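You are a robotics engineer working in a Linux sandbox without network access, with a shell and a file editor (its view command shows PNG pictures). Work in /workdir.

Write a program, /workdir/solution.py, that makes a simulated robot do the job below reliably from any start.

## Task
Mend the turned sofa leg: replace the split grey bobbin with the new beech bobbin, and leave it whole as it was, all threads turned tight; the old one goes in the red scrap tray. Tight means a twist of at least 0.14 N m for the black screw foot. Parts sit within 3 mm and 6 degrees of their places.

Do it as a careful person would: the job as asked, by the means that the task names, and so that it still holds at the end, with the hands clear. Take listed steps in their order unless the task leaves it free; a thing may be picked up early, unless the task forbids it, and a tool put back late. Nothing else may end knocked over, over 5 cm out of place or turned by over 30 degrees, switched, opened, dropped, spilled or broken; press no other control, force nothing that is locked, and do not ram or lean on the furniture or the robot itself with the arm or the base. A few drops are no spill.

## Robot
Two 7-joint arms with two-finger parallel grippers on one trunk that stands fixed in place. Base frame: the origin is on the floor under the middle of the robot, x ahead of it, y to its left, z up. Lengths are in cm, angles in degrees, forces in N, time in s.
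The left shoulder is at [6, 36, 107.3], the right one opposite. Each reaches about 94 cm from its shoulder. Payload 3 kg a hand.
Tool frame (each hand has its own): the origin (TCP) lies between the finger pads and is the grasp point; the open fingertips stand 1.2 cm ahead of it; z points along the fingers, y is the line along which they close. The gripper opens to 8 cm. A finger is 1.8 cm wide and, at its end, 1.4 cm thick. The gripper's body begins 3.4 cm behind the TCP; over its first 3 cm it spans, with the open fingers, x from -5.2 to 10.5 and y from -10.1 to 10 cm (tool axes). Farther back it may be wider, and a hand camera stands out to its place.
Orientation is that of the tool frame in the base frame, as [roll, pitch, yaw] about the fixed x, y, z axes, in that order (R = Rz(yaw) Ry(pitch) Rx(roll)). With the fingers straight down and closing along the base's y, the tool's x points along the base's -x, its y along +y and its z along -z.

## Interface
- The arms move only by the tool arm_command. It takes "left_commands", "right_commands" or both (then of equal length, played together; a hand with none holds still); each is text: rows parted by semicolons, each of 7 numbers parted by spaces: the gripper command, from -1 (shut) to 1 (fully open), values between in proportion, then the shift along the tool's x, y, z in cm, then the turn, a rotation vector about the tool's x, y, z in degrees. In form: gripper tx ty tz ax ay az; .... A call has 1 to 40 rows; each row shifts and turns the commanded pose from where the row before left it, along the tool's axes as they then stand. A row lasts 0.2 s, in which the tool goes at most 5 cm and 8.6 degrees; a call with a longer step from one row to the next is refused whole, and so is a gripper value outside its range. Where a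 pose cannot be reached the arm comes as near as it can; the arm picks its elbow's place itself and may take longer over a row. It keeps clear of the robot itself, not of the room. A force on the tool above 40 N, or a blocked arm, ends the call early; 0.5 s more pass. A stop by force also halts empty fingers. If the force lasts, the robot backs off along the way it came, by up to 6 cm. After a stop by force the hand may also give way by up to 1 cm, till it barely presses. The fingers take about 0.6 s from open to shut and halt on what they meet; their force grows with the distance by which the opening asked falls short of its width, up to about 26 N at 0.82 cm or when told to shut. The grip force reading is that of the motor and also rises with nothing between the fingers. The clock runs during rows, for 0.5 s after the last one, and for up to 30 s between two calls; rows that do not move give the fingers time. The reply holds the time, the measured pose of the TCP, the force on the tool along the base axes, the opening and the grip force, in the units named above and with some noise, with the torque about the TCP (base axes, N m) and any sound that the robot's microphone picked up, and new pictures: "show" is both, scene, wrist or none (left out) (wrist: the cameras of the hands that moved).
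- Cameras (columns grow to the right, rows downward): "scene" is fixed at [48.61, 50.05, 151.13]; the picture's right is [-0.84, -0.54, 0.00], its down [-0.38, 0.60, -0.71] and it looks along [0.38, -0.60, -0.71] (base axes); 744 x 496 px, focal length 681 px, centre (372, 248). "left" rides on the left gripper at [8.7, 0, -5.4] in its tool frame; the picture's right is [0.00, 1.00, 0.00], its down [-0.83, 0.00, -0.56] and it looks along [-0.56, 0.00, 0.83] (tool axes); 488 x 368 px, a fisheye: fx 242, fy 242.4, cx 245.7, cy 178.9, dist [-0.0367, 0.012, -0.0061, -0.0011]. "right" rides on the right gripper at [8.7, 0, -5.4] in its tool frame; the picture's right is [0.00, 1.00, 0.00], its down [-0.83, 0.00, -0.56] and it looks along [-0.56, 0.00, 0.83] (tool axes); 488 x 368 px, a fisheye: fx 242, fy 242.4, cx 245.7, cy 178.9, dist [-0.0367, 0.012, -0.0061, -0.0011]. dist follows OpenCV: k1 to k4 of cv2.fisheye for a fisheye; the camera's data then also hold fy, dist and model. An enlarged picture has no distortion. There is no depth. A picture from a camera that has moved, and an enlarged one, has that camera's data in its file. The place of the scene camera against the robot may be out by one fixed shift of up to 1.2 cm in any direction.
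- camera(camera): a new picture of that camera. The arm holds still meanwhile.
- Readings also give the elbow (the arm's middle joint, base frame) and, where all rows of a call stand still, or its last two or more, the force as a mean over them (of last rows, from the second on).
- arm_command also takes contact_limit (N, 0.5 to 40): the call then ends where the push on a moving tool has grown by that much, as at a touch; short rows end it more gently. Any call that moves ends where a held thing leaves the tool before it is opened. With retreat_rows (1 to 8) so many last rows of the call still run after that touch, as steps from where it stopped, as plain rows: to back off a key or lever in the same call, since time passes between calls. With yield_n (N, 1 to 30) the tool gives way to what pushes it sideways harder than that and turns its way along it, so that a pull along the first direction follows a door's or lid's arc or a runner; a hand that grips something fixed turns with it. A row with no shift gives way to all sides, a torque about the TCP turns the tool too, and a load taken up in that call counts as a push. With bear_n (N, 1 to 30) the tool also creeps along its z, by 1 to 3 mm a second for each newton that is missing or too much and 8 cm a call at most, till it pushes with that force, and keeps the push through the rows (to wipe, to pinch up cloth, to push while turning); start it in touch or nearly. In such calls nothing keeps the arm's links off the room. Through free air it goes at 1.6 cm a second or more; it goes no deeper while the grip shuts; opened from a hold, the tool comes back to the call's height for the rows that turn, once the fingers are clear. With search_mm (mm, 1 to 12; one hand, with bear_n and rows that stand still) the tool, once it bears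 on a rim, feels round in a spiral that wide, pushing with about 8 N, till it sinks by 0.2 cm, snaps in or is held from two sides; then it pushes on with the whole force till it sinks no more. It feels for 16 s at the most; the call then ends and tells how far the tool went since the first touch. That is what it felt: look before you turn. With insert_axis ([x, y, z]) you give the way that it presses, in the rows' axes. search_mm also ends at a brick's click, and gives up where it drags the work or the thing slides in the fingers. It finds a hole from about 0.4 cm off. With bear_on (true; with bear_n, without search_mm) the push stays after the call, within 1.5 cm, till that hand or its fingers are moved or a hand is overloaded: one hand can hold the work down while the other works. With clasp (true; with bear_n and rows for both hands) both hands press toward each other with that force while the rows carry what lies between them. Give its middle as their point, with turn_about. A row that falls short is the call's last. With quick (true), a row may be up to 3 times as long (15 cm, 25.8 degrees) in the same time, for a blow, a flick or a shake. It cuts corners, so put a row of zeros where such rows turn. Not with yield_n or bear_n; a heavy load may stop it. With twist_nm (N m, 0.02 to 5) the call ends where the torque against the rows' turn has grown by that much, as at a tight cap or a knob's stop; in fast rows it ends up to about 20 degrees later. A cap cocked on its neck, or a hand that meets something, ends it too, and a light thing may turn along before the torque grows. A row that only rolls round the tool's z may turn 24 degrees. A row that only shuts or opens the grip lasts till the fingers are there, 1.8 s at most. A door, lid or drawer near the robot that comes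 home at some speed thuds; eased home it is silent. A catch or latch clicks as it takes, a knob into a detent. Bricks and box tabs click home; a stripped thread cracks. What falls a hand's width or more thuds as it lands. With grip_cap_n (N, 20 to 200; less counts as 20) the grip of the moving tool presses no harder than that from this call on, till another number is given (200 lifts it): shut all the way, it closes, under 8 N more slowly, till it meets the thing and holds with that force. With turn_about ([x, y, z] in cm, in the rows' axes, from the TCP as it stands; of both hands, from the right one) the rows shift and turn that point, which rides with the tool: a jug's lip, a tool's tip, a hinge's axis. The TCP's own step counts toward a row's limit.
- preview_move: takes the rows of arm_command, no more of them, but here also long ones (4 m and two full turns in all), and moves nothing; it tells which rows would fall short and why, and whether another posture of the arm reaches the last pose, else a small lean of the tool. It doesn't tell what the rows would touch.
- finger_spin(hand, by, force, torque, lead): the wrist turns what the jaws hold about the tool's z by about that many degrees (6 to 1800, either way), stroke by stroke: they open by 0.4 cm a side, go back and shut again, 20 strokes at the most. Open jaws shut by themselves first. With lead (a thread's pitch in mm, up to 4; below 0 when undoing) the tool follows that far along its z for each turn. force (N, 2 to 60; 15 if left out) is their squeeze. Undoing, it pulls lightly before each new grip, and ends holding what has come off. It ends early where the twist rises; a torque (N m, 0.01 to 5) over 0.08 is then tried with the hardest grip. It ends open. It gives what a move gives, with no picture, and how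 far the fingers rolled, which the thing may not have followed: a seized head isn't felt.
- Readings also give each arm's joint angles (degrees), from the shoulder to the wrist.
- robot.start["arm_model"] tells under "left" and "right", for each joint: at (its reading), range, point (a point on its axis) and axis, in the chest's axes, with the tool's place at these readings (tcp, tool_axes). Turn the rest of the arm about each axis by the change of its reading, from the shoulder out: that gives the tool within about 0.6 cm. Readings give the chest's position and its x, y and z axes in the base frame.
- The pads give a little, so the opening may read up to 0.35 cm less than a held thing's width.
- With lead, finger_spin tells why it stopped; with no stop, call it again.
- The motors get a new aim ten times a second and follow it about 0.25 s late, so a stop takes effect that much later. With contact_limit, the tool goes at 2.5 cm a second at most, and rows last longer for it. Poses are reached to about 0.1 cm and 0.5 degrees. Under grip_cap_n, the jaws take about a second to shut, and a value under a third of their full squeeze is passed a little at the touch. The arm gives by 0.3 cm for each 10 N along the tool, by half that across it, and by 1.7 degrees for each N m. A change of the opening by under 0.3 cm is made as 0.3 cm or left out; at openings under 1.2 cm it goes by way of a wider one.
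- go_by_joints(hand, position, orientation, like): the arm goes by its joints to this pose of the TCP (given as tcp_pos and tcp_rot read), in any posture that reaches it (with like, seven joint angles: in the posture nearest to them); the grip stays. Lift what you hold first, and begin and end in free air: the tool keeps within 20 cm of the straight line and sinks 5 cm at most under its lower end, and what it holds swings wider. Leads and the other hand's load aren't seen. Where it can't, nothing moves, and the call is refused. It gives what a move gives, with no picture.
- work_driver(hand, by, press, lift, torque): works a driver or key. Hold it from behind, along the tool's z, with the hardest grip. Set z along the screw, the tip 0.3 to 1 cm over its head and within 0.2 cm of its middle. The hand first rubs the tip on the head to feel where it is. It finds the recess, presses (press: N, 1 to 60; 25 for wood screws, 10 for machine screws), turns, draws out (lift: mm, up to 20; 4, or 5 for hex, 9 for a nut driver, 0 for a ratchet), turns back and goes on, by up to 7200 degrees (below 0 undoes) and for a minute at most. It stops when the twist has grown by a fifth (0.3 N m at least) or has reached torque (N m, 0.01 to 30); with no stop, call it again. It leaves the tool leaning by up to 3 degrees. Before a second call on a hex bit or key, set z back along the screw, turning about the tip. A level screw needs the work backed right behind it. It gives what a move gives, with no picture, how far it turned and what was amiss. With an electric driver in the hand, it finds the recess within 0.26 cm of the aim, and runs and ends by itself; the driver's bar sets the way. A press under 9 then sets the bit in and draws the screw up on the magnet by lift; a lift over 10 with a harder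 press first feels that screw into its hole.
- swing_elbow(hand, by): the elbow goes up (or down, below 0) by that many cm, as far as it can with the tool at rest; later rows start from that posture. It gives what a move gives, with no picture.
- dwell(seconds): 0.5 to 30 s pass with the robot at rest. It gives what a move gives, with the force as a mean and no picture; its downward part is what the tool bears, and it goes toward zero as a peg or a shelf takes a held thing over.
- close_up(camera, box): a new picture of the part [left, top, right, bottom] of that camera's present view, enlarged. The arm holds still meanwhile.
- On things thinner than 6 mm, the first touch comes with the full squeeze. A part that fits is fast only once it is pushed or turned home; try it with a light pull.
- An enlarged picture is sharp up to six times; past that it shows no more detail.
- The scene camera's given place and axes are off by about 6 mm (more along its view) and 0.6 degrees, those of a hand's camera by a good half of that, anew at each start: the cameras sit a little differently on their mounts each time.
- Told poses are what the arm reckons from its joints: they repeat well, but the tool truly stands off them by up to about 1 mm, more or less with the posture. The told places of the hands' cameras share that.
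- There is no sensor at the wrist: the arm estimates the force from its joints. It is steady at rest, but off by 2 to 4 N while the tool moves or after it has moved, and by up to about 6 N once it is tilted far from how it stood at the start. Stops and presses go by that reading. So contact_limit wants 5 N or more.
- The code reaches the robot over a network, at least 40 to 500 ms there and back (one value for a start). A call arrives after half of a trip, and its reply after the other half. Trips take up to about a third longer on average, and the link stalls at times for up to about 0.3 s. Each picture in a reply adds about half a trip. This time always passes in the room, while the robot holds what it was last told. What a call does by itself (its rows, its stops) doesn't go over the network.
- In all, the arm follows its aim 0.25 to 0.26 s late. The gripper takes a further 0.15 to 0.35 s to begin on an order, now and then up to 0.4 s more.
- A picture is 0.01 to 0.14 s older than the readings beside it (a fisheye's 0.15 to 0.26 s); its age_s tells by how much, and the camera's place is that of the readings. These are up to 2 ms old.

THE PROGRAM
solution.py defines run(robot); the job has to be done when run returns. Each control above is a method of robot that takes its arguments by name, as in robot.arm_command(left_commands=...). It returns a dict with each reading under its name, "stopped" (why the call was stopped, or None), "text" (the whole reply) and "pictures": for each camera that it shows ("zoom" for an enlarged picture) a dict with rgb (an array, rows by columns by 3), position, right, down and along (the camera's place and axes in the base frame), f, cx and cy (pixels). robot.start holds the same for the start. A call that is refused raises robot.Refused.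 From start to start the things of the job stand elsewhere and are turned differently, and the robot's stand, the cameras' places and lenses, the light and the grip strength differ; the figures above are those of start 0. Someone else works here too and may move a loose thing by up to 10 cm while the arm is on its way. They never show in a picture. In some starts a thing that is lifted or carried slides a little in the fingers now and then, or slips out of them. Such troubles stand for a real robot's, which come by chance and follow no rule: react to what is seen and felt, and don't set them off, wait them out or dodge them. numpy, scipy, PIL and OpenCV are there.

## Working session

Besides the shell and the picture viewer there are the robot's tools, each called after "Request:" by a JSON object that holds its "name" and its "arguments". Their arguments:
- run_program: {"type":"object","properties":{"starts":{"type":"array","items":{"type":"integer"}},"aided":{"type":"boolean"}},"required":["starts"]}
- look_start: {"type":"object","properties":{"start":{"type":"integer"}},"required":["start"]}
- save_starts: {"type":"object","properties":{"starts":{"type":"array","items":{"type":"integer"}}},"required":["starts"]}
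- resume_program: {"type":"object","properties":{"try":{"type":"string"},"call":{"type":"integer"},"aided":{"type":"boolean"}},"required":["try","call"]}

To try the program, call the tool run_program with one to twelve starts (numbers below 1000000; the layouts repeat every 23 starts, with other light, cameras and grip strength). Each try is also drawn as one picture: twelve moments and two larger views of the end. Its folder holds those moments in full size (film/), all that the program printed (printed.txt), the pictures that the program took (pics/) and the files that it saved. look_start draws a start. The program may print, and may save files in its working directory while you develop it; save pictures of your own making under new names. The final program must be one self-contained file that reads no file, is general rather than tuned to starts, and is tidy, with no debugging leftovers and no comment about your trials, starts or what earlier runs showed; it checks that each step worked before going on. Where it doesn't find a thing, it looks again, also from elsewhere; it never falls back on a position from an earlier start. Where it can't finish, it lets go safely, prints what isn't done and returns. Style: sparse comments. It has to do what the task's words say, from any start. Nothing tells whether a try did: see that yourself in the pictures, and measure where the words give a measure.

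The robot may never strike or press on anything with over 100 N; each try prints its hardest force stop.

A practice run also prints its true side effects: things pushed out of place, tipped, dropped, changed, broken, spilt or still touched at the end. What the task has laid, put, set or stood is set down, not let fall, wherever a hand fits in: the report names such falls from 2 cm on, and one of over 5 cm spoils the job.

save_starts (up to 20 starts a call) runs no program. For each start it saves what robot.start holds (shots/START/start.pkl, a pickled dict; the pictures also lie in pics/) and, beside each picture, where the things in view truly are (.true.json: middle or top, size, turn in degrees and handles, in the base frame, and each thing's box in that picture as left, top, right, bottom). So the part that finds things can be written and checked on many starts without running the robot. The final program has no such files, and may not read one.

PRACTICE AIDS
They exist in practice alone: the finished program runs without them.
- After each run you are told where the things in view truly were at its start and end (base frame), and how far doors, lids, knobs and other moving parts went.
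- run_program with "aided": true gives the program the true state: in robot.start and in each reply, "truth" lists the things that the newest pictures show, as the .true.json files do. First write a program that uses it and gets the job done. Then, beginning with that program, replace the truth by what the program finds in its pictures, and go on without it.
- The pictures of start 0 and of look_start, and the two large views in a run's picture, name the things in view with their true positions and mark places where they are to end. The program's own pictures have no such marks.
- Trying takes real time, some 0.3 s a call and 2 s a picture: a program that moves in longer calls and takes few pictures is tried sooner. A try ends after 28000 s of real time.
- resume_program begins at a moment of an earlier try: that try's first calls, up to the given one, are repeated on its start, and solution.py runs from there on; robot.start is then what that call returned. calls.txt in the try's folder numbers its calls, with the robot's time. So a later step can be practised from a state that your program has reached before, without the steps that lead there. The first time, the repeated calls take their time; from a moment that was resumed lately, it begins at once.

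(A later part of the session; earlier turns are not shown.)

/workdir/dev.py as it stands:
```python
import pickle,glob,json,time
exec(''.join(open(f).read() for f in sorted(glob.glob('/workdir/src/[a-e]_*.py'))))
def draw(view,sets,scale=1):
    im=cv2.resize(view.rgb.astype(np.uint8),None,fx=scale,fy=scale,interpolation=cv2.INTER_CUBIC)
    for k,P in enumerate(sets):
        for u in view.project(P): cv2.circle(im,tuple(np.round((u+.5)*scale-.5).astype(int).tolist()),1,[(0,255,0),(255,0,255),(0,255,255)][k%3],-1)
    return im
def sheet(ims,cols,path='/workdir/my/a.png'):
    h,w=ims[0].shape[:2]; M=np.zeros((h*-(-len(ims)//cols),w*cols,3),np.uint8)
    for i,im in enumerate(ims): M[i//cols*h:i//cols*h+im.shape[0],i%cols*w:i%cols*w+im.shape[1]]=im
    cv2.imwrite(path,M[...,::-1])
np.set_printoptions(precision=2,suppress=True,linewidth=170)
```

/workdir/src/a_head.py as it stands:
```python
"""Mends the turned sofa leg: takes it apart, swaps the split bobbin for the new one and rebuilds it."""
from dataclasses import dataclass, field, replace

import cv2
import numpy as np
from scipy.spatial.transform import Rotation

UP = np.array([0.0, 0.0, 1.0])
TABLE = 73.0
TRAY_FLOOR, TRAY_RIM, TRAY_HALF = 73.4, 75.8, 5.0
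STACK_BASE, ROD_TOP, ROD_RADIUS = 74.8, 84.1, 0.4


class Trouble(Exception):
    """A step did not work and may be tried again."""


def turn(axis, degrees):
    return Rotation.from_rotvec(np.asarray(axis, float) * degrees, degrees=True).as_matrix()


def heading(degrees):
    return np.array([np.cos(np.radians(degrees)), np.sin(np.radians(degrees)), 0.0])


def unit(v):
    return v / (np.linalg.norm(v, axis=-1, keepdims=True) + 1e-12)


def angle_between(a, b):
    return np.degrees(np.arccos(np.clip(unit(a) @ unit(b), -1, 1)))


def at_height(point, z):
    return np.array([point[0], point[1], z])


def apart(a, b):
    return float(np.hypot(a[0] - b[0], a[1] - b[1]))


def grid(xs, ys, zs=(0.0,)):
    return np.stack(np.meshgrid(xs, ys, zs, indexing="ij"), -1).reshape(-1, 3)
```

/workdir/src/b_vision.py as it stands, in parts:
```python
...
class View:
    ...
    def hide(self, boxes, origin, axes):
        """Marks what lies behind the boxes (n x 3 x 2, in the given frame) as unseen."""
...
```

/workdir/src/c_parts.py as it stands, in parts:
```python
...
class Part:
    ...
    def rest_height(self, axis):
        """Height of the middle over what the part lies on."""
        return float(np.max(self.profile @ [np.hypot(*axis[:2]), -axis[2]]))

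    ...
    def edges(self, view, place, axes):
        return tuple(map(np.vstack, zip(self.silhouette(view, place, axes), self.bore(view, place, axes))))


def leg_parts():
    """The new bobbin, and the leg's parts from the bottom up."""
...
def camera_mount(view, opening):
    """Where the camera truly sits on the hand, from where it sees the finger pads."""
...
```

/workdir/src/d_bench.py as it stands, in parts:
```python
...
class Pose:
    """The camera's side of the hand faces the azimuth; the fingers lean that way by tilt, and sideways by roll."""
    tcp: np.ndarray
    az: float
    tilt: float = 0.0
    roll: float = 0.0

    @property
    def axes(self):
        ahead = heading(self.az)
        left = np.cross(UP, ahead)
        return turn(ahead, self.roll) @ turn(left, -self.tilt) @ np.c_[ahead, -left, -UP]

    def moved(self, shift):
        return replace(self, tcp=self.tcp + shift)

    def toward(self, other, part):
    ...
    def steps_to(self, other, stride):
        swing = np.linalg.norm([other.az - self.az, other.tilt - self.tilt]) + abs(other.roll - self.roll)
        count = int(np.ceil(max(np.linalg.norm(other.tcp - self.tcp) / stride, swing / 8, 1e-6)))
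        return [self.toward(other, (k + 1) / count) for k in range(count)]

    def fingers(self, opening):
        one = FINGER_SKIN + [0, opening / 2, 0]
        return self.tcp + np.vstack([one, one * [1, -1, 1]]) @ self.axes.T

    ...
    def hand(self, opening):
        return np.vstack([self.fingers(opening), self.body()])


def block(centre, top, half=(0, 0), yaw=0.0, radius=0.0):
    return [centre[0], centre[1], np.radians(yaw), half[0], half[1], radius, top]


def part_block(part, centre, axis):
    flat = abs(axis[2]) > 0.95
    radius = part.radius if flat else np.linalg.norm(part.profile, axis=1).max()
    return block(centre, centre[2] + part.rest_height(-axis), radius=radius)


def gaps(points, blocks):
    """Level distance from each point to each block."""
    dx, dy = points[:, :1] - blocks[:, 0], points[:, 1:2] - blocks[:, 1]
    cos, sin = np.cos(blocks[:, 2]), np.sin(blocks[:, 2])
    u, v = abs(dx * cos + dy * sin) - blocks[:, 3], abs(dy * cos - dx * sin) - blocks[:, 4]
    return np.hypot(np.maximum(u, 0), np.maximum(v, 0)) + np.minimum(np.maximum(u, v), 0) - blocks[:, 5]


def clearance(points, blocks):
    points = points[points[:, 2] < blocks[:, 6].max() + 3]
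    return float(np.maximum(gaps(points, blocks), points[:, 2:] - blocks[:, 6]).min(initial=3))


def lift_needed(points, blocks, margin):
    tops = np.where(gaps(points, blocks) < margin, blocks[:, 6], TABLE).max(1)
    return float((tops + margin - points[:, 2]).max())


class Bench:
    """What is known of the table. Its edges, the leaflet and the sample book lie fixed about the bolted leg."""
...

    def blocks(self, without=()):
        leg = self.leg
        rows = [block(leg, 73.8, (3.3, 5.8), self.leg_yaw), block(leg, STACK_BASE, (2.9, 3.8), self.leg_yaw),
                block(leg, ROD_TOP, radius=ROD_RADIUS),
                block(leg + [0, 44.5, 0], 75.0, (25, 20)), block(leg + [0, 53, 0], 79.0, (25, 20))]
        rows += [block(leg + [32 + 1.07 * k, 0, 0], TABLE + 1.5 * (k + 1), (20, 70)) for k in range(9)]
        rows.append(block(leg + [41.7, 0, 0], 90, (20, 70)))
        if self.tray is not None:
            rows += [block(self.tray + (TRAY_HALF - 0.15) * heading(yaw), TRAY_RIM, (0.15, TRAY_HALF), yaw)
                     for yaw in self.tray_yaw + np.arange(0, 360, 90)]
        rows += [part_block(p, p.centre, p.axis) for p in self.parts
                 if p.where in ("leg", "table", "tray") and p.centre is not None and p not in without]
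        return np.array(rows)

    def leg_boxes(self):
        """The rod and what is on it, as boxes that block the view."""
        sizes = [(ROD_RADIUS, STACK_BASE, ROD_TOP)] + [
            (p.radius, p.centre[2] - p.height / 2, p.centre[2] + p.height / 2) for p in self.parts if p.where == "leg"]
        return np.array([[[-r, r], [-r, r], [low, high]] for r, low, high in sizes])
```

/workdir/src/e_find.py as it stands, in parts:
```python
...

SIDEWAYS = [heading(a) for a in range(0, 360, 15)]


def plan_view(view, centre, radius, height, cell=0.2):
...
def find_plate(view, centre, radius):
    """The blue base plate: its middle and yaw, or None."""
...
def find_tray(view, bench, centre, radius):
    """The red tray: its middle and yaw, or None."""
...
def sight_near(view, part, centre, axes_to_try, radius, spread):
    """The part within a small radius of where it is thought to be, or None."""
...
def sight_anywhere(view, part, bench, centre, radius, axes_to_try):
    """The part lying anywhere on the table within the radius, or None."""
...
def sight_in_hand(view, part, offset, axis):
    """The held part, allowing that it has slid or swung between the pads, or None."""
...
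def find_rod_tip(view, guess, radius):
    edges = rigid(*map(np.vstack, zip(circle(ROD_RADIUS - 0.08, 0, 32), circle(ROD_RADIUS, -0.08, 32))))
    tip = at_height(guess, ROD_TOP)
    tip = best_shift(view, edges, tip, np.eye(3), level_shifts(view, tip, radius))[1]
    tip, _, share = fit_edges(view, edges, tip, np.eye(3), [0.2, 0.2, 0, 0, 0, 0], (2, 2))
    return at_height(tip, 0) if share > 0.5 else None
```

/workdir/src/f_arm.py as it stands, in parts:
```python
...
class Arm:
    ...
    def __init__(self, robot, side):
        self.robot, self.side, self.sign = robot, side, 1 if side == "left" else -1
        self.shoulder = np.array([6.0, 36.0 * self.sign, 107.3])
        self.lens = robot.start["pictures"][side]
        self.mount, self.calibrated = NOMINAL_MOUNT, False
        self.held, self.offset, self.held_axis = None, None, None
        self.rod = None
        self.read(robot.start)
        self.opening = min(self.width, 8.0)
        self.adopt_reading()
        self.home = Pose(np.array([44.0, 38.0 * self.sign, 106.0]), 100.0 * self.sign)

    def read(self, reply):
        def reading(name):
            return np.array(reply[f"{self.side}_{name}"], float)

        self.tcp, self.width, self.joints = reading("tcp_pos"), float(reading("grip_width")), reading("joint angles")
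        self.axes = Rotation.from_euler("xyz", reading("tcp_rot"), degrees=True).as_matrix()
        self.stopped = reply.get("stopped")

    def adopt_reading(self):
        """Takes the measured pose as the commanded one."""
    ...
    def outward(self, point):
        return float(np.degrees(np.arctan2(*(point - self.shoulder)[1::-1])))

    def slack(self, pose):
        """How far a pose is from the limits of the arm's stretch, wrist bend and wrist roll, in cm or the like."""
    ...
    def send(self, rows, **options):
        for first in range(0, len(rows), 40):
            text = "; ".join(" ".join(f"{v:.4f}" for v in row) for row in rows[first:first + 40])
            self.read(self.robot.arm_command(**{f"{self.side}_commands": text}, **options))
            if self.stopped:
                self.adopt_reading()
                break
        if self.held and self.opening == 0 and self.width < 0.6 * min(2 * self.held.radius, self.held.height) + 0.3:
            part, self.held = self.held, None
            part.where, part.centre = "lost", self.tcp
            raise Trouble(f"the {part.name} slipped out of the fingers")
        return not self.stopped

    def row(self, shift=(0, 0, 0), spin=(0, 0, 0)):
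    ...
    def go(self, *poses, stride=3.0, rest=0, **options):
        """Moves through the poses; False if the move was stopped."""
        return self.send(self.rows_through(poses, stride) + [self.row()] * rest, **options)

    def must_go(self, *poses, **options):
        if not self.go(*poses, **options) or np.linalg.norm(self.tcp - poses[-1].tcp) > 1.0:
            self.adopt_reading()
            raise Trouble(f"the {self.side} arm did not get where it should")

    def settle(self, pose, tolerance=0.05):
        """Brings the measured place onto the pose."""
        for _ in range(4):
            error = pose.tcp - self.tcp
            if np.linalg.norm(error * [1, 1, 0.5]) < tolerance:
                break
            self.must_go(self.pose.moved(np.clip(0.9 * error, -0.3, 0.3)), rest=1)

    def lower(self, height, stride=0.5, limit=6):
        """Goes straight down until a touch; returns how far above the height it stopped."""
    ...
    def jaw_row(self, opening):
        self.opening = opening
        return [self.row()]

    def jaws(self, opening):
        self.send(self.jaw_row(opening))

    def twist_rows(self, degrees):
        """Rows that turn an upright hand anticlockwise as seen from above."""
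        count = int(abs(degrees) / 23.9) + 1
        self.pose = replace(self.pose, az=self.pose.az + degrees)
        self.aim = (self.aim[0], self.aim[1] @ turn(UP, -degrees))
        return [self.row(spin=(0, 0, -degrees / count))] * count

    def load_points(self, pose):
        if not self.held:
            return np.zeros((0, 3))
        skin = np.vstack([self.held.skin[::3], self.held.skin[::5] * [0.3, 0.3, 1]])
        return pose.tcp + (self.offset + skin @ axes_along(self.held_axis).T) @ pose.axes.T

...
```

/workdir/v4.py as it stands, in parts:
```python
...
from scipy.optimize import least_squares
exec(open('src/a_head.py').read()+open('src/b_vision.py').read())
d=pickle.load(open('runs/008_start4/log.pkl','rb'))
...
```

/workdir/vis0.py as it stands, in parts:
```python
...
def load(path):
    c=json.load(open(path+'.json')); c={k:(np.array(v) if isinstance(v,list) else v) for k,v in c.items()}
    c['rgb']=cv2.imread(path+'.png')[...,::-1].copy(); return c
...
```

```bash
cd /workdir && cat > src/g_plan.py <<'EOF'


# ---------------------------------------------------------------- choosing poses

RING_TILT, TIP_GAP, ENOUGH_ROOM, LEAST_ROOM = 40.0, 0.2, 1.2, 0.3


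def opening_for(part):
    return 2 * part.radius + 1.3


def grip_pose(part, centre, az, tilt, roll=0.0, back=0.0):
    """The open hand about a resting part, its fingertips just over what the part rests on."""
    pose = Pose(centre - (back + 0.1 * np.sign(tilt)) * heading(az), az, tilt, roll)
    across = pose.axes[:, 1]
    upward = UP - across[2] * across
    rise = centre[2] - part.rest_height(part.axis) + TIP_GAP - pose.fingers(opening_for(part))[:, 2].min()
    return pose.moved(rise * upward / upward[2])


def best_pose(options, opening, blocks):
    """Of (cost, arm, pose) options the one with most room for its cost, as (arm, pose), or None."""
    best, best_score = None, -np.inf
    for cost, arm, pose in sorted(options, key=lambda option: option[0]):
        if ENOUGH_ROOM - cost <= best_score:
            break
        room = min(ENOUGH_ROOM, arm.slack(pose), arm.slack(pose.moved(5 * UP)))
        for points in (lambda: pose.fingers(opening), pose.body):
            if room >= max(LEAST_ROOM, best_score + cost):
                room = min(room, clearance(points(), blocks))
        if room >= LEAST_ROOM and room - cost > best_score:
            best, best_score = (arm, pose), room - cost
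    return best


def swings(arm, point, upright):
    """Azimuths for the hand at a point, each with a cost."""
    span = range(-20, 290, 10) if upright else range(-24, 67, 6)
    return [(0.004 * abs(swing), arm.outward(point) + arm.sign * swing) for swing in span]


def working_grips(arms, part, centre):
    """Grips from which a part can go straight onto the rod."""
    return [(cost + 0.4 * rank, arm, grip_pose(part, centre, az, RING_TILT * part.bored))
            for rank, arm in enumerate(arms) for cost, az in swings(arm, centre, not part.bored)]


def set_down_poses(arm, centre, leans=(0,)):
    """Poses that bring the held part to a place as it stood when it was gripped."""
    options = []
    for cost, az in swings(arm, centre, abs(arm.grip.tilt) < 20):
        for lean in leans:
            pose = replace(arm.grip, az=az, tilt=arm.grip.tilt + lean)
            options.append((cost + 0.08 * abs(lean), arm, replace(pose, tcp=centre - pose.axes @ arm.offset)))
    return options


def free_spots(bench, part):
    """Places on the table for a part, best first: near the leg, but well off other things and the table's edges."""
    spots = bench.leg + grid(np.arange(-22, 11, 1.5), np.arange(-19, 23, 1.5), [TABLE + part.height / 2])
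    blocks = bench.blocks(without=[part])
    if bench.tray is not None:
        blocks = np.vstack([blocks, block(bench.tray, TRAY_RIM, (TRAY_HALF, TRAY_HALF), bench.tray_yaw)])
    gap, inside = gaps(spots, blocks).min(1) - part.radius, bench.inside(spots) - part.radius
    cost = 0.1 * np.linalg.norm((spots - bench.leg)[:, :2], axis=1) + np.maximum(4 - gap, 0) + np.maximum(6 - inside, 0)
    return [spots[k] for k in np.argsort(cost) if gap[k] > 1.2 and inside[k] > 2]


def viewpoint(arm, eye):
    """A pose that looks down from a point, or from as near to it as the arm can."""
    az = arm.outward(eye)
    poses = [Pose(eye + shift * heading(az), az, tilt)
             for shift in (0, -3, 3, -6, 6, -10, 10, -15) for tilt in (34, 42, 25, 15, 0)]
    return max((p.moved(-p.axes @ arm.mount[0]) for p in poses), key=lambda p: min(arm.slack(p), 1.5))
EOF
cat > src/h_job.py <<'EOF'


# ---------------------------------------------------------------- the job

STROKE, THREAD_PITCH, TIGHT_TORQUE = 290.0, 0.125, 0.3
HOVER, STAND_OFF = 4.2, 3.3


class Job:
    def __init__(self, robot):
        self.robot = robot
        self.right, self.left = Arm(robot, "right"), Arm(robot, "left")
        self.arm = self.right
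        self.new, self.stack = leg_parts()
        self.old, self.foot = self.stack[0], self.stack[-1]
        self.bench = Bench([self.new, *self.stack])
        self.free_foot, self.strokes = None, 0

    def steps(self):
        return [("find the leg, the tray and the new bobbin", self.survey),
                *((f"take off the {p.name}", partial(self.bring, p, "table")) for p in self.stack[:0:-1]),
                ("put the split bobbin into the tray", partial(self.bring, self.old, "tray")),
                *((f"put on the {p.name}", partial(self.bring, p, "leg")) for p in [self.new, *self.stack[1:]]),
                ("turn the foot tight", self.tighten)]

    def bring(self, part, goal):
        for _ in range(6):
            if part.where == "lost":
                self.search(part)
            elif part.where == goal:
                return
            elif part.where == "leg":
                self.unscrew() if part is self.foot else self.lift_off(part)
            elif part.where != "hand":
                self.pick_up(part, goal)
            elif goal == "tray":
                self.scrap(part)
            elif goal == "leg" and self.arm.ready:
                self.screw_on() if part is self.foot else self.thread(part)
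            else:
                self.park(part)
        if part.where != goal:
            raise Trouble(f"the {part.name} is not yet where it belongs")

    # moving about and looking

    def travel(self, goal, rest=0):
        """Goes over all that is in the way, to the goal or to a safe height above it."""
        arm, blocks = self.arm, self.bench.blocks()
        poses = [arm.pose, *arm.pose.steps_to(goal, 2.5)]
        width = arm.width if arm.held else max(arm.width, arm.opening)
        heights = np.array([p.tcp[2] + max(lift_needed(np.vstack([p.hand(width), arm.load_points(p)]), blocks, 1.5), 0)
                            for p in poses])
        heights = np.max([heights, np.r_[heights[1:], 0], np.r_[0, heights[:-1]]], 0)
        heights = np.minimum(np.maximum.accumulate(heights), np.maximum.accumulate(heights[::-1])[::-1])
        path = [replace(p, tcp=at_height(p.tcp, z)) for p, z in zip(poses, heights)]
        if heights[0] > arm.pose.tcp[2] + 1.5:
            arm.must_go(path[0])
        arm.must_go(*path, rest=rest)

    def go_to(self, goal, rest=0):
        self.travel(goal)
        self.arm.must_go(goal, rest=rest)

    def use(self, arm):
        if arm is not self.arm:
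            self.travel(self.arm.home)
            self.arm = arm
        if not arm.calibrated:
            self.calibrate()

    def look(self, centre, radius):
        view = self.arm.look(centre, radius)
        view.hide(self.bench.leg_boxes(), self.bench.leg, np.eye(3))
        return view

    def look_down(self, point, height, radius):
        self.travel(viewpoint(self.arm, at_height(point, height)), rest=2)
        return self.look(at_height(point, TABLE + 1), radius)

    def leg_pose(self, part, centre):
        arm = self.arm
        found = best_pose(working_grips([arm], part, centre), opening_for(part), self.bench.blocks(self.stack + [self.new]))
        return found[1] if found else grip_pose(part, centre, arm.outward(centre), RING_TILT)

    def calibrate(self):
        arm = self.arm
        for opening, tilt in ((3.5, 40), (3.0, 44), (4.0, 36), (3.5, 30)):
            arm.opening, arm.mount = opening, NOMINAL_MOUNT
            self.travel(Pose(at_height(self.bench.leg, 91.5), arm.outward(self.bench.leg), tilt), rest=2)
            mount, share = camera_mount(arm.look(arm.tcp, 4.2, hide_hand=False), arm.width)
            if share > 0.6:
                arm.mount, arm.calibrated, arm.rod = mount, True, self.bench.leg
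                return
        raise Trouble(f"the {arm.side} camera does not show the fingers")

    def survey(self):
        bench, arm = self.bench, self.right
        self.left.must_go(self.left.home)
        arm.must_go(Pose(np.array([54.0, -18.0, 103.0]), -30.0))
        for spot in ([70, -3, 0], [70, -13, 0], [70, 8, 0], [76, -3, 0]):
            arm.must_go(viewpoint(arm, at_height(spot, 108) - [4, 0, 0]), rest=2)
            view = arm.look(at_height(spot, TABLE), 24)
            plate = find_plate(view, spot, 24)
            if plate:
                break
        else:
            raise Trouble("the leg is not in sight")
        bench.leg, bench.leg_yaw = plate
        bench.stack_up(self.stack)
        bench.tray, bench.tray_yaw = find_tray(view, bench, spot, 26) or (None, 0.0)
        self.use(arm)
        self.measure_leg()
        if bench.tray is None:
            self.locate_tray()
        self.search(self.new)

    def measure_leg(self):
        arm, bench, foot = self.arm, self.bench, self.foot
        for attempt in range(4):
            self.go_to(Pose(at_height(bench.leg, 88.5 + attempt), arm.outward(bench.leg) - 8 * attempt, RING_TILT), 2)
            seen = sight_near(arm.look(foot.centre, 4), foot, foot.centre, [UP], 1.5, [0.3, 0.3, 0.1, 0, 0, 0])
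            if seen:
                bench.leg = arm.rod = at_height(seen.centre, 0)
                bench.stack_up(self.stack)
                if attempt:
                    return
        raise Trouble("the foot is not in sight on the leg")

    def sweep(self, first):
        """Places to look from, nearest first."""
        spots = self.bench.leg + grid([-16, -6, 5], [-15, -5, 5, 15])
        return sorted(spots, key=lambda spot: apart(spot, first))

    def locate_tray(self):
        bench = self.bench
        last = bench.leg if bench.tray is None else bench.tray
        for spot in [last, *self.sweep(last)]:
            view = self.look_down(spot - 4 * heading(self.arm.outward(spot)), 102, 18)
            found = find_tray(view, bench, spot, 18)
            if found:
                bench.tray, bench.tray_yaw = found
                return view
        raise Trouble("the tray is not in sight")

    def search(self, part):
        """Looks for a part all over the table."""
        bench, arm = self.bench, self.arm
        last = bench.leg if part.centre is None else part.centre
        for stances in ([UP], [UP, -UP, *SIDEWAYS]):
            for spot in [last, *self.sweep(last)]:
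                seen = sight_anywhere(self.look_down(spot, 102, 15), part, bench, spot, 15, stances)
                if seen and self.confirm(part, seen):
                    return
        raise Trouble(f"the {part.name} is nowhere to be seen")

    def confirm(self, part, seen):
        part.centre, part.axis = seen.centre, seen.axis
        view = self.look_down(seen.centre, 94, 6)
        return self.note(part, sight_near(view, part, seen.centre, [seen.axis], 1.5, ON_TABLE))

    def note(self, part, seen):
        """Takes a sighting of a loose part as its place."""
        part.where = "lost"
        if seen:
            floor = self.bench.floor(seen.centre)
            part.axis = UP * np.sign(seen.axis[2]) if abs(seen.axis[2]) > 0.9 else seen.axis
            part.centre = at_height(seen.centre, floor + part.rest_height(part.axis))
            part.where = "tray" if floor == TRAY_FLOOR else "table"
        return seen is not None

    # taking and leaving

    def grasp(self, part, pose, lift):
        arm = self.arm
        arm.must_go(pose.moved(2 * UP)) if arm.tcp[2] > pose.tcp[2] + 5 and part.where == "leg" else None
        if arm.lower(pose.tcp[2]) < 0.35:
            arm.settle(pose, 0.08)
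            arm.jaws(0)
            if abs(arm.width - 2 * part.radius + 0.2) < 0.45:
                arm.take(part, pose)
                arm.must_go(pose.moved(lift * UP), stride=1.5)
                return
            arm.jaws(opening_for(part))
        arm.must_go(pose.moved(HOVER * UP))
        raise Trouble(f"the fingers missed the {part.name}")

    def lift_off(self, part):
        arm = self.arm
        pose = self.leg_pose(part, at_height(arm.rod, part.centre[2]))
        arm.opening = opening_for(part)
        self.travel(pose)
        self.grasp(part, pose, ROD_TOP + 1.5 - (part.centre[2] - part.height / 2))

    def plan_grip(self, part, goal):
        arms = [self.right, self.left] if part.bored else [self.right]
        blocks = self.bench.blocks(without=[part])
        found = best_pose(working_grips(arms, part, part.centre), opening_for(part), blocks)
        if found is None:
            raise Trouble(f"the {part.name} is out of reach")
        return (*found, True)

    def pick_up(self, part, goal):
        for _ in range(4):
            arm, pose, ready = self.plan_grip(part, goal)
            self.use(arm)
            arm.opening = opening_for(part)
            self.go_to(pose.moved(HOVER * UP), rest=2)
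            before = part.centre
            if not self.note(part, sight_near(self.look(before, 5), part, before, [part.axis], 2.0, ON_TABLE)):
                return
            if apart(before, part.centre) < 0.6:
                pose = pose.moved(part.centre - before)
                arm.must_go(pose.moved(HOVER * UP - UP))
                self.grasp(part, pose, HOVER)
                arm.ready = ready
                return

    def reserved_space(self, part):
        """Where the hand has yet to go for the new bobbin and the tray."""
        points = [grip_pose(self.old, at_height(self.bench.leg, STACK_BASE + 1.25), self.right.outward(self.bench.leg),
                            RING_TILT).hand(6.3)]
        for other in self.bench.parts:
            if other is not part and other.where == "table":
                with suppress(Trouble):
                    points.append(self.plan_grip(other, "leg")[1].hand(opening_for(other)))
        if self.old.where != "tray":
            points.append(grip_pose(self.old, at_height(self.bench.tray, TRAY_FLOOR + 1.25),
                                    self.right.outward(self.bench.tray), RING_TILT).hand(6.3))
        return np.vstack(points)

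    def set_down(self, part, pose, opening):
        """Lowers the held part till it rests, lets go and rises; returns how much too high it came to rest."""
        arm = self.arm
        self.travel(pose)
        high = arm.lower(pose.tcp[2])
        if high < 1.2:
            arm.release(opening)
        arm.must_go(pose.moved(HOVER * UP), rest=2)
        return high

    def park(self, part):
        arm, bench = self.arm, self.bench
        blocks, reserved = bench.blocks(), self.reserved_space(part)
        for margin in (1.0, -np.inf):
            for spot in free_spots(bench, part):
                if clearance(reserved, np.array([part_block(part, spot, UP)])) > margin:
                    found = best_pose([o for o in set_down_poses(arm, spot) if o[2].tilt < 1 or o[0] < 0.1],
                                      opening_for(part), blocks, 0.9 * (margin > 0))
                    if found:
                        self.set_down(part, found[1], opening_for(part))
                        if arm.held:
                            raise Trouble("something is in the way on the table")
                        self.note(part, sight_near(self.look(spot, 5), part, spot, [UP], 1.5, ON_TABLE))
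                        return
        raise Trouble(f"there is no room for the {part.name}")

    def scrap(self, part):
        arm, bench = self.arm, self.bench
        self.locate_tray()
        opening, middle = arm.width + 0.9, at_height(bench.tray, TRAY_FLOOR + part.height / 2)
        options = [(cost + 0.2 * np.linalg.norm(shift), arm, pose) for shift in grid([-1, 0, 1], [-1, 0, 1])
                   for cost, _, pose in set_down_poses(arm, middle + turn(UP, bench.tray_yaw) @ shift, (0, -5, -10))]
        found = best_pose(options, opening, bench.blocks())
        if found is None:
            raise Trouble("the tray is out of reach")
        self.set_down(part, found[1], opening)
        if not arm.held:
            centre = part.centre
            self.note(part, sight_near(self.locate_tray(), part, centre, [UP], 2.5, ON_TABLE))

    # the rod

    def over_rod(self, part, az, tilt, back, height):
        """The pose that holds the mouth of the part's bore at a height over the rod's tip."""
        arm = self.arm
        pose = Pose(at_height(arm.rod, ROD_TOP + height) - back * heading(az), az, tilt)
        return pose.moved(-pose.axes @ (arm.offset - part.height / 2 * arm.held_axis))

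    def check_hold(self, part, view):
        arm = self.arm
        seen = sight_in_hand(view, part, arm.offset, arm.held_axis)
        if seen is None or angle_between(seen.axis, UP) > 4.5:
            arm.ready = False
            raise Trouble(f"the {part.name} has shifted in the fingers")
        return (seen.centre - view.tcp) @ view.tool

    def thread(self, part):
        arm, bench = self.arm, self.bench
        seat = at_height(arm.rod, bench.stack_top() + part.height / 2)
        az = self.leg_pose(part, seat).az
        self.go_to(self.over_rod(part, az, RING_TILT, STAND_OFF, 0.7), rest=2)
        view = arm.look(at_height(arm.rod, ROD_TOP + 1) - 2.4 * heading(az), 4.6)
        tip = find_rod_tip(view, arm.rod, 0.7)
        arm.offset = self.check_hold(part, view)
        if tip is None:
            arm.ready = False
            raise Trouble("the rod's tip is not in sight")
        arm.rod = tip
        above = self.over_rod(part, az, RING_TILT, 0, 0.5)
        arm.must_go(above, stride=2, rest=1)
        arm.settle(above, 0.04)
        stuck = arm.lower(above.tcp[2] - 1.4, stride=0.2, limit=5) > 0.15
        arm.go(arm.pose, rest=1)
        try:
            if stuck or np.linalg.norm(self.check_hold(part, arm.look(arm.tcp, 4)) - arm.offset) > 0.35:
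                raise Trouble(f"the {part.name} missed the rod")
            goal = seat[2] - (above.axes @ arm.offset)[2]
            if arm.lower(max(goal, seat[2] - part.height / 2 + 1.6)) > 0.6:
                raise Trouble(f"the {part.name} jammed on the rod")
        except Trouble:
            arm.go(above.moved(UP), stride=1)
            raise
        arm.release(opening_for(part))
        part.where, part.centre, part.axis = "leg", at_height(arm.rod, seat[2]), UP
        arm.must_go(replace(above, tcp=at_height(above.tcp, ROD_TOP + 3)), rest=2)
        if not sight_near(arm.look(part.centre, 4), part, part.centre, [UP], 0.4, [0.2, 0.2, 0.2, 0, 0, 0]):
            part.where = "lost"

    # the foot

    def foot_pose(self, swing):
        arm = self.arm
        return grip_pose(self.foot, at_height(arm.rod, self.foot.centre[2]), arm.outward(arm.rod) + 10 + swing, 0)

    def comes_free(self):
        """Pulls lightly; a foot that is on its thread stays down."""
        arm, start = self.arm, self.arm.pose
        before = arm.tcp[2]
        arm.go(start.moved(0.35 * UP), rest=2)
        rise = arm.tcp[2] - before
        if rise < 0.18:
            arm.go(start)
        return rise >= 0.18

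    def unscrew(self):
        arm, foot = self.right, self.foot
        self.use(arm)
        arm.opening = opening_for(foot)
        self.travel(self.foot_pose(-STROKE))
        if arm.lower(self.foot_pose(-STROKE).tcp[2]) > 0.35:
            raise Trouble("the fingers did not get round the foot")
        for _ in range(16):
            arm.settle(self.foot_pose(-STROKE), 0.08)
            arm.jaws(0)
            if abs(arm.width - 2 * foot.radius + 0.1) > 0.4:
                arm.jaws(opening_for(foot))
                raise Trouble("the fingers missed the foot")
            grip = arm.pose
            turned = arm.send(arm.twist_rows(STROKE))
            if turned and self.comes_free():
                break
            self.strokes += 1
            foot.centre = foot.centre + THREAD_PITCH * STROKE / 360 * UP
            arm.send(arm.jaw_row(opening_for(foot)) + arm.twist_rows(grip.az - arm.pose.az))
        else:
            raise Trouble("the foot does not come off")
        arm.take(foot, self.foot_pose(0))
        arm.must_go(arm.pose.moved(2 * UP), stride=1, rest=2)

    def screw_on(self):
        arm, foot = self.arm, self.foot
        az = self.foot_pose(0).az
        self.go_to(self.over_rod(foot, az, 0, 0, 2.0), rest=2)
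        arm.offset = self.check_hold(foot, arm.look(arm.tcp - UP, 4))
        above = self.over_rod(foot, az, 0, 0, 0.5)
        arm.must_go(above, rest=1)
        arm.settle(above, 0.04)
        arm.lower(above.tcp[2] - 1.2, stride=0.2, limit=5)
        arm.go(arm.pose.moved(-0.1 * UP))
        arm.send(arm.twist_rows(-STROKE))
        if self.comes_free():
            arm.must_go(arm.pose.moved(2 * UP), stride=1)
            arm.ready = False
            raise Trouble("the foot did not catch its thread")
        centre = arm.tcp + arm.axes @ arm.offset
        arm.release(opening_for(foot))
        foot.where, foot.centre, foot.axis = "leg", at_height(arm.rod, centre[2]), UP

    def tighten(self):
        arm, foot = self.arm, self.foot
        while self.strokes > 1:
            self.strokes -= 1
            arm.send(arm.jaw_row(opening_for(foot)) + arm.twist_rows(self.foot_pose(0).az - arm.pose.az))
            arm.settle(self.foot_pose(0), 0.08)
            arm.send(arm.jaw_row(2 * foot.radius - 0.45) + arm.twist_rows(-STROKE))
            foot.centre = foot.centre - THREAD_PITCH * STROKE / 360 * UP
        arm.send(arm.jaw_row(opening_for(foot)) + arm.twist_rows(self.foot_pose(-60).az - arm.pose.az))
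        arm.settle(self.foot_pose(-60), 0.08)
        for _ in range(5):
            arm.spin(by=720, lead=10 * THREAD_PITCH, force=20, torque=TIGHT_TORQUE)
            if arm.stopped and "twist" in arm.stopped:
                return
        raise Trouble("the foot does not get tight")

    def finish(self):
        """Puts down what is held and takes the hand away."""
        with suppress(Trouble, self.robot.Refused):
            if self.arm.held:
                self.park(self.arm.held)
        with suppress(Trouble, self.robot.Refused):
            self.travel(self.arm.home) if self.bench.leg is not None else None


def run(robot):
    job = Job(robot)
    steps = job.steps()
    troubles = 0
    while steps and troubles < 8:
        try:
            steps[0][1]()
            steps.pop(0)
            troubles = 0
        except (Trouble, robot.Refused) as trouble:
            print(f"While trying to {steps[0][0]}: {trouble}")
            troubles += 1
    job.finish()
    print("Not done: " + "; ".join(name for name, _ in steps) if steps else "The leg is mended.")
EOF
python3 - <<'EOF'
import re
def sub(path, old, new):
    s=open(path).read(); assert s.count(old)==1,(path,old,s.count(old)); open(path,'w').write(s.replace(old,new))
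sub('src/a_head.py','from dataclasses import dataclass, field, replace\n','from contextlib import suppress\nfrom dataclasses import dataclass, field, replace\nfrom functools import cached_property, partial\n')
sub('src/d_bench.py','    @property\n    def axes','    @cached_property\n    def axes')
sub('src/d_bench.py','blocks[:, 6], TABLE).max(1)','blocks[:, 6], TABLE).max(1, initial=TRAY_RIM)')
sub('src/d_bench.py','    def blocks(self, without=()):','''    def stack_up(self, parts):
        height = STACK_BASE
        for part in parts:
            part.centre = at_height(self.leg, height + part.height / 2 + 0.1 * (not part.bored))
            height += part.height

    def stack_top(self):
        return STACK_BASE + sum(p.height for p in self.parts if p.where == "leg")

    def blocks(self, without=()):''')
sub('src/e_find.py','SIDEWAYS = [heading(a) for a in range(0, 360, 15)]\n','SIDEWAYS = [heading(a) for a in range(0, 360, 15)]\nON_TABLE = [0.3, 0.3, 0.1, 1, 1, 3]\n')
sub('src/g_plan.py','def best_pose(options, opening, blocks):','def best_pose(options, opening, blocks, least=LEAST_ROOM):')
sub('src/g_plan.py','max(LEAST_ROOM, best_score + cost)','max(least, best_score + cost)')
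sub('src/g_plan.py','room >= LEAST_ROOM and','room >= least and')
sub('src/h_job.py','0.9 * (margin > 0))','0.9 if margin > 0 else LEAST_ROOM)')
sub('src/h_job.py','''        found = best_pose(working_grips([arm], part, centre), opening_for(part), self.bench.blocks(self.stack + [self.new]))
''','''        blocks = self.bench.blocks([p for p in self.bench.parts if p.where == "leg"])
        found = best_pose(working_grips([arm], part, centre), opening_for(part), blocks[gaps(centre[None], blocks)[0] > 0])
''')
sub('src/f_arm.py','self.held, self.offset, self.held_axis = None, None, None\n','self.held, self.grip, self.offset, self.held_axis, self.ready = None, None, None, None, False\n')
sub('src/f_arm.py','''        if self.held and self.opening == 0 and self.width < 0.6 * min(2 * self.held.radius, self.held.height) + 0.3:
            part, self.held = self.held, None
''','''        stopped = self.stopped
        if self.held and stopped and "left the tool" in stopped:
            self.jaws(0)
        if self.held and self.width < 0.5:
            part, self.held = self.held, None
''')
sub('src/f_arm.py','        return not self.stopped\n','        return not stopped\n')
sub('src/f_arm.py','    def twist_rows(self','''    def take(self, part, grip):
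        self.held, self.grip, self.ready, part.where = part, grip, True, "hand"
        self.offset, self.held_axis = (part.centre - grip.tcp) @ grip.axes, part.axis @ grip.axes

    def release(self, opening):
        part, self.held = self.held, None
        part.where, part.centre, part.axis = "lost", self.tcp + self.axes @ self.offset, self.axes @ self.held_axis
        self.jaws(opening)

    def spin(self, **options):
        self.read(self.robot.finger_spin(hand=self.side, **options))
        self.opening = self.width
        self.adopt_reading()

    def twist_rows(self''')
EOF
cat > devhook.py <<'EOF'


# ---- development hooks
import pickle as _pk, time as _tm, traceback as _tb
np.set_printoptions(precision=2, suppress=True, linewidth=200)
_S = dict(n=0, truth={}, clock=0.0, job=None)
_NAMES = {'new bobbin': 'new beech', 'split bobbin': 'split', 'collar': 'collar', 'baluster': 'baluster', 'bead': 'bead', 'ferrule': 'ferrule', 'foot': 'foot'}
_LOG = open('dev.txt', 'w')
def _p(*a): print('%6.1f' % _S['clock'], *a, file=_LOG, flush=True)
def _true(part):
    for k, t in _S['truth'].items():
        if _NAMES[part.name] in k: return np.array(t['centre']), t.get('tilt')
class _Robot:
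    def __init__(s, r): s._r = r; s.start = r.start; s.Refused = r.Refused; s.calls = 0
    def __getattr__(s, name):
        def call(**k):
            r = getattr(s._r, name)(**k); s.calls += 1
            _S['clock'] = r.get('clock', _S['clock'])
            if name == 'close_up':
                _S['truth'] = {t['name']: t for t in r.get('truth', [])}; _S['pic'] = r['pictures']['zoom']
            if r.get('stopped'): _p('   call', s.calls, name, 'stopped:', r['stopped'][:50], r.get(_S['job'].arm.side + '_tcp_pos'))
            for l in r['text'].split('\n'):
                if 'sound' in l or 'heard' in l: _p('   call', s.calls, l[:100])
            return r
        return call
_look = Arm.look
def _look2(self, centre, radius, hide_hand=True):
    v = _look(self, centre, radius, hide_hand); _S['n'] += 1; j = _S['job']
    who = [f.name for f in _tb.extract_stack() if hasattr(Job, f.name)]
    _pk.dump(dict(pic=_S['pic'], tcp=self.tcp, mount=self.mount, width=self.width, truth=_S['truth'], who=who, centre=centre, radius=radius, side=self.side,
                  held=self.held and (self.held.name, self.offset, self.held_axis), leg=j.bench.leg, leg_yaw=j.bench.leg_yaw, tray=j.bench.tray, tray_yaw=j.bench.tray_yaw,
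                  parts=[(p.name, p.where, p.centre, p.axis) for p in j.bench.parts]), open('v%03d.pkl' % _S['n'], 'wb'))
    _p('  view', _S['n'], '/'.join(who), 'call', j.robot.calls)
    return v
Arm.look = _look2
def _wrap_sight(name):
    f = globals()[name]
    def g(view, part, *a, **k):
        t0 = _tm.process_time(); s = f(view, part, *a, **k); t = _true(part)
        _p('   ', name, part.name, 'None' if s is None else '%s ax%s share %.2f mis %.2f' % (s.centre, s.axis, s.share, s.mismatch),
           '' if t is None else ('err %s' % (s.centre - t[0]) if s else 'true %s' % t[0]), '' if t is None else 'tilt %s' % t[1], '%.1fs' % (_tm.process_time() - t0))
        return s
    globals()[name] = g
for _n in ('sight_near', 'sight_anywhere', 'sight_in_hand'): _wrap_sight(_n)
def _wrap_fn(name):
    f = globals()[name]
    def g(*a, **k):
        r = f(*a, **k); _p('   ', name, r if name != 'camera_mount' else (r[0][0], round(r[1], 2))); return r
    globals()[name] = g
for _n in ('find_plate', 'find_tray', 'find_rod_tip', 'camera_mount'): _wrap_fn(_n)
def _wrap_job(name):
    f = getattr(Job, name)
    def g(self, *a, **k):
        _p(name, *[getattr(x, 'name', None) or ('%s az%.0f t%.0f r%.0f' % (x.tcp, x.az, x.tilt, x.roll) if isinstance(x, Pose) else '') for x in a], self.arm.side, 'call', self.robot.calls)
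        try: r = f(self, *a, **k)
        except Trouble as e: _p('TROUBLE in', name, e); raise
        if name in ('comes_free', 'set_down', 'grasp'): _p('   ->', r, 'w', self.arm.width, self.arm.tcp)
        return r
    setattr(Job, name, g)
for _n in ('survey', 'search', 'unscrew', 'lift_off', 'pick_up', 'scrap', 'screw_on', 'thread', 'park', 'tighten', 'finish', 'grasp', 'set_down', 'comes_free'): _wrap_job(_n)
_init = Job.__init__
def _init2(self, robot): _S['job'] = self; _init(self, robot)
Job.__init__ = _init2
_run = run
def run(robot):
    _run(_Robot(robot)); print('clock', _S['clock'])
EOF
cat > build.sh <<'EOF'
#!/bin/bash
cd /workdir; cat src/*.py > solution.py
for f in "$@"; do cat $f >> solution.py; done
python3 -c "exec(open('solution.py').read())" && python3 -m pyflakes solution.py 2>/dev/null; wc -l solution.py
EOF
chmod +x build.sh; ./build.sh devhook.py
sed -i 's/\[a-e\]_/[a-h]_/' dev.py
cat > t6.py <<'EOF'
from dev import *
class R: start=pickle.load(open('shots/0/start.pkl','rb'))
j=Job(R)
for a in (j.right,j.left): print(a.pose, a.slack(a.pose), a.slack(a.home), abs(a.pose.axes-a.axes).max())
a=j.right
for sw in (-300,-280,-100,0,10,30): print(sw, a.slack(Pose(np.array([76.5,1.5,84.6]),28+sw)), j.left.slack(Pose(np.array([76.5,1.5,84.6]),-26-sw)))
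for e in ([66,-3,108],[60,-14,102],[81,16,102],[81,16,94],[60,16,102]):
    p=viewpoint(a,np.array(e,float)); print(e,p,a.slack(p))
EOF
python3 t6.py
```

```text
1278 solution.py
Pose(tcp=array([ 50.47, -28.27, 113.2 ]), az=np.float64(-180.0), tilt=np.float64(1.718598116599641e-30), roll=np.float64(7.016709298534876e-15)) 18.18984778991572 20.99786874930278 2.4492935982947064e-16
Pose(tcp=array([ 50.65,  23.82, 105.89]), az=np.float64(180.0), tilt=np.float64(-0.2), roll=np.float64(7.016666550340644e-15)) 17.289988598044115 20.99786874930278 2.4450187832121134e-16
-300 -0.16819611800230896 -0.17922593065812484
-280 0.8188676418571106 2.1824542007253314
-100 0.8188676418571106 2.1824542007253314
0 0.8188676418570964 2.1824542007253314
10 0.8188676418571106 2.1824542007253314
30 -0.1651372153310279 -0.15410740267520673
[66, -3, 108] Pose(tcp=array([62.33, -5.02, 98.66]), az=28.810793742973065, tilt=34, roll=0.0) 4.833333333333331
[60, -14, 102] Pose(tcp=array([ 56.12, -15.58,  92.66]), az=22.16634582208246, tilt=34, roll=0.0) 4.833333333333333
[81, 16, 102] Pose(tcp=array([77.55, 13.61, 92.66]), az=34.734859539786285, tilt=34, roll=0.0) 3.6581814790420424
[81, 16, 94] Pose(tcp=array([77.55, 13.61, 84.66]), az=34.734859539786285, tilt=34, roll=0.0) 2.911802384337534
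[60, 16, 102] Pose(tcp=array([56.98, 13.09, 92.66]), az=43.91907581333932, tilt=34, roll=0.0) 4.833333333333333
```

Request:
{"name": "run_program", "arguments": {"starts": [1], "aided": true}}

```text
start 1: the program ran to its end; ended at 279 s after 144 calls; force stops 0; side effects: none; picture: runs/014_start1/film.png
truly, at the start (base frame, cm): new beech bobbin middle [67.2, 11.5, 74.2], turned -21.0 degrees; dark leg collar middle [76.5, 1.5, 77.8], turned -90.0 degrees; grey leg baluster middle [76.5, 1.5, 79.6], turned -90.0 degrees; white leg bead middle [76.5, 1.5, 81.5], turned -90.0 degrees; brass leg ferrule middle [76.5, 1.5, 82.6], turned -90.0 degrees; black screw foot middle [76.5, 1.5, 84.1], turned -90.0 degrees; split grey bobbin middle [76.5, 1.5, 76.0], turned -90.0 degrees; scrap tray top [71.0, -11.4, 73.4], turned -109.0 degrees; green velvet swatch middle [64.0, 28.8, 74.4], turned -90.0 degrees; teal corduroy swatch middle [62.0, 36.4, 74.4], turned -90.0 degrees; ribbed card rest middle [72.0, 32.6, 73.6], turned -90.0 degrees; red canvas swatch middle [78.0, 28.8, 74.4], turned -90.0 degrees; brass post cap middle [60.0, 42.8, 73.6], turned -90.0 degrees
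truly, at the end (base frame, cm): new beech bobbin middle [67.2, 11.5, 74.2], turned -21.0 degrees; dark leg collar middle [60.5, -11.5, 73.5], turned -110.0 degrees; grey leg baluster middle [59.0, 3.5, 74.3], turned -86.0 degrees; white leg bead middle [62.0, 18.5, 73.6], turned -79.0 degrees; brass leg ferrule middle [62.0, -4.0, 73.5], turned -100.0 degrees; black screw foot middle [66.4, 2.1, 73.9], turned 68.0 degrees; split grey bobbin middle [72.5, 20.1, 74.2], turned -95.0 degrees; scrap tray top [71.0, -11.4, 73.4], turned -109.0 degrees; teal corduroy swatch middle [62.0, 36.4, 74.4], turned -90.0 degrees; brass post cap middle [60.0, 42.8, 73.6], turned -90.0 degrees; brass post cap middle [60.0, 47.6, 73.6], turned -90.0 degrees; green velvet swatch middle [64.0, 28.8, 74.4], turned -90.0 degrees; pink linen swatch middle [63.3, 54.0, 74.4], turned -90.0 degrees; ribbed card rest middle [72.0, 32.6, 73.6], turned -90.0 degrees; sample book back board middle [74.2, 45.2, 76.0], turned -90.0 degrees
While trying to take off the foot: the right arm did not get where it should
While trying to take off the foot: the right arm did not get where it should
While trying to take off the foot: the right arm did not get where it should
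While trying to take off the foot: the right arm did not get where it should
While trying to take off the foot: the right arm did not get where it should
While trying to take off the foot: the right arm did not get where it should
While trying to take off the foot: the right arm did not get where it should
While trying to put the split bobbin into the tray: the tray is out of reach
While trying to put the split bobbin into the tray: the tray is out of reach
While trying to put the split bobbin into the tray: the tray is out of reach
While trying to put the split bobbin into the tray: the tray is out of reach
While trying to put the split bobbin into the tray: the tray is out of reach
While trying to put the split bobbin into the tray: the tray is out of reach
While trying to put the split bobbin into the tray: the tray is out of reach
While trying to put the split bobbin into the tray: the tray is out of reach
Not done: put the split bobbin into the tray; put on the new bobbin; put on the collar; put on the baluster; put on the bead; put on the ferrule; put on the foot; turn the foot tight
clock 279.0
```

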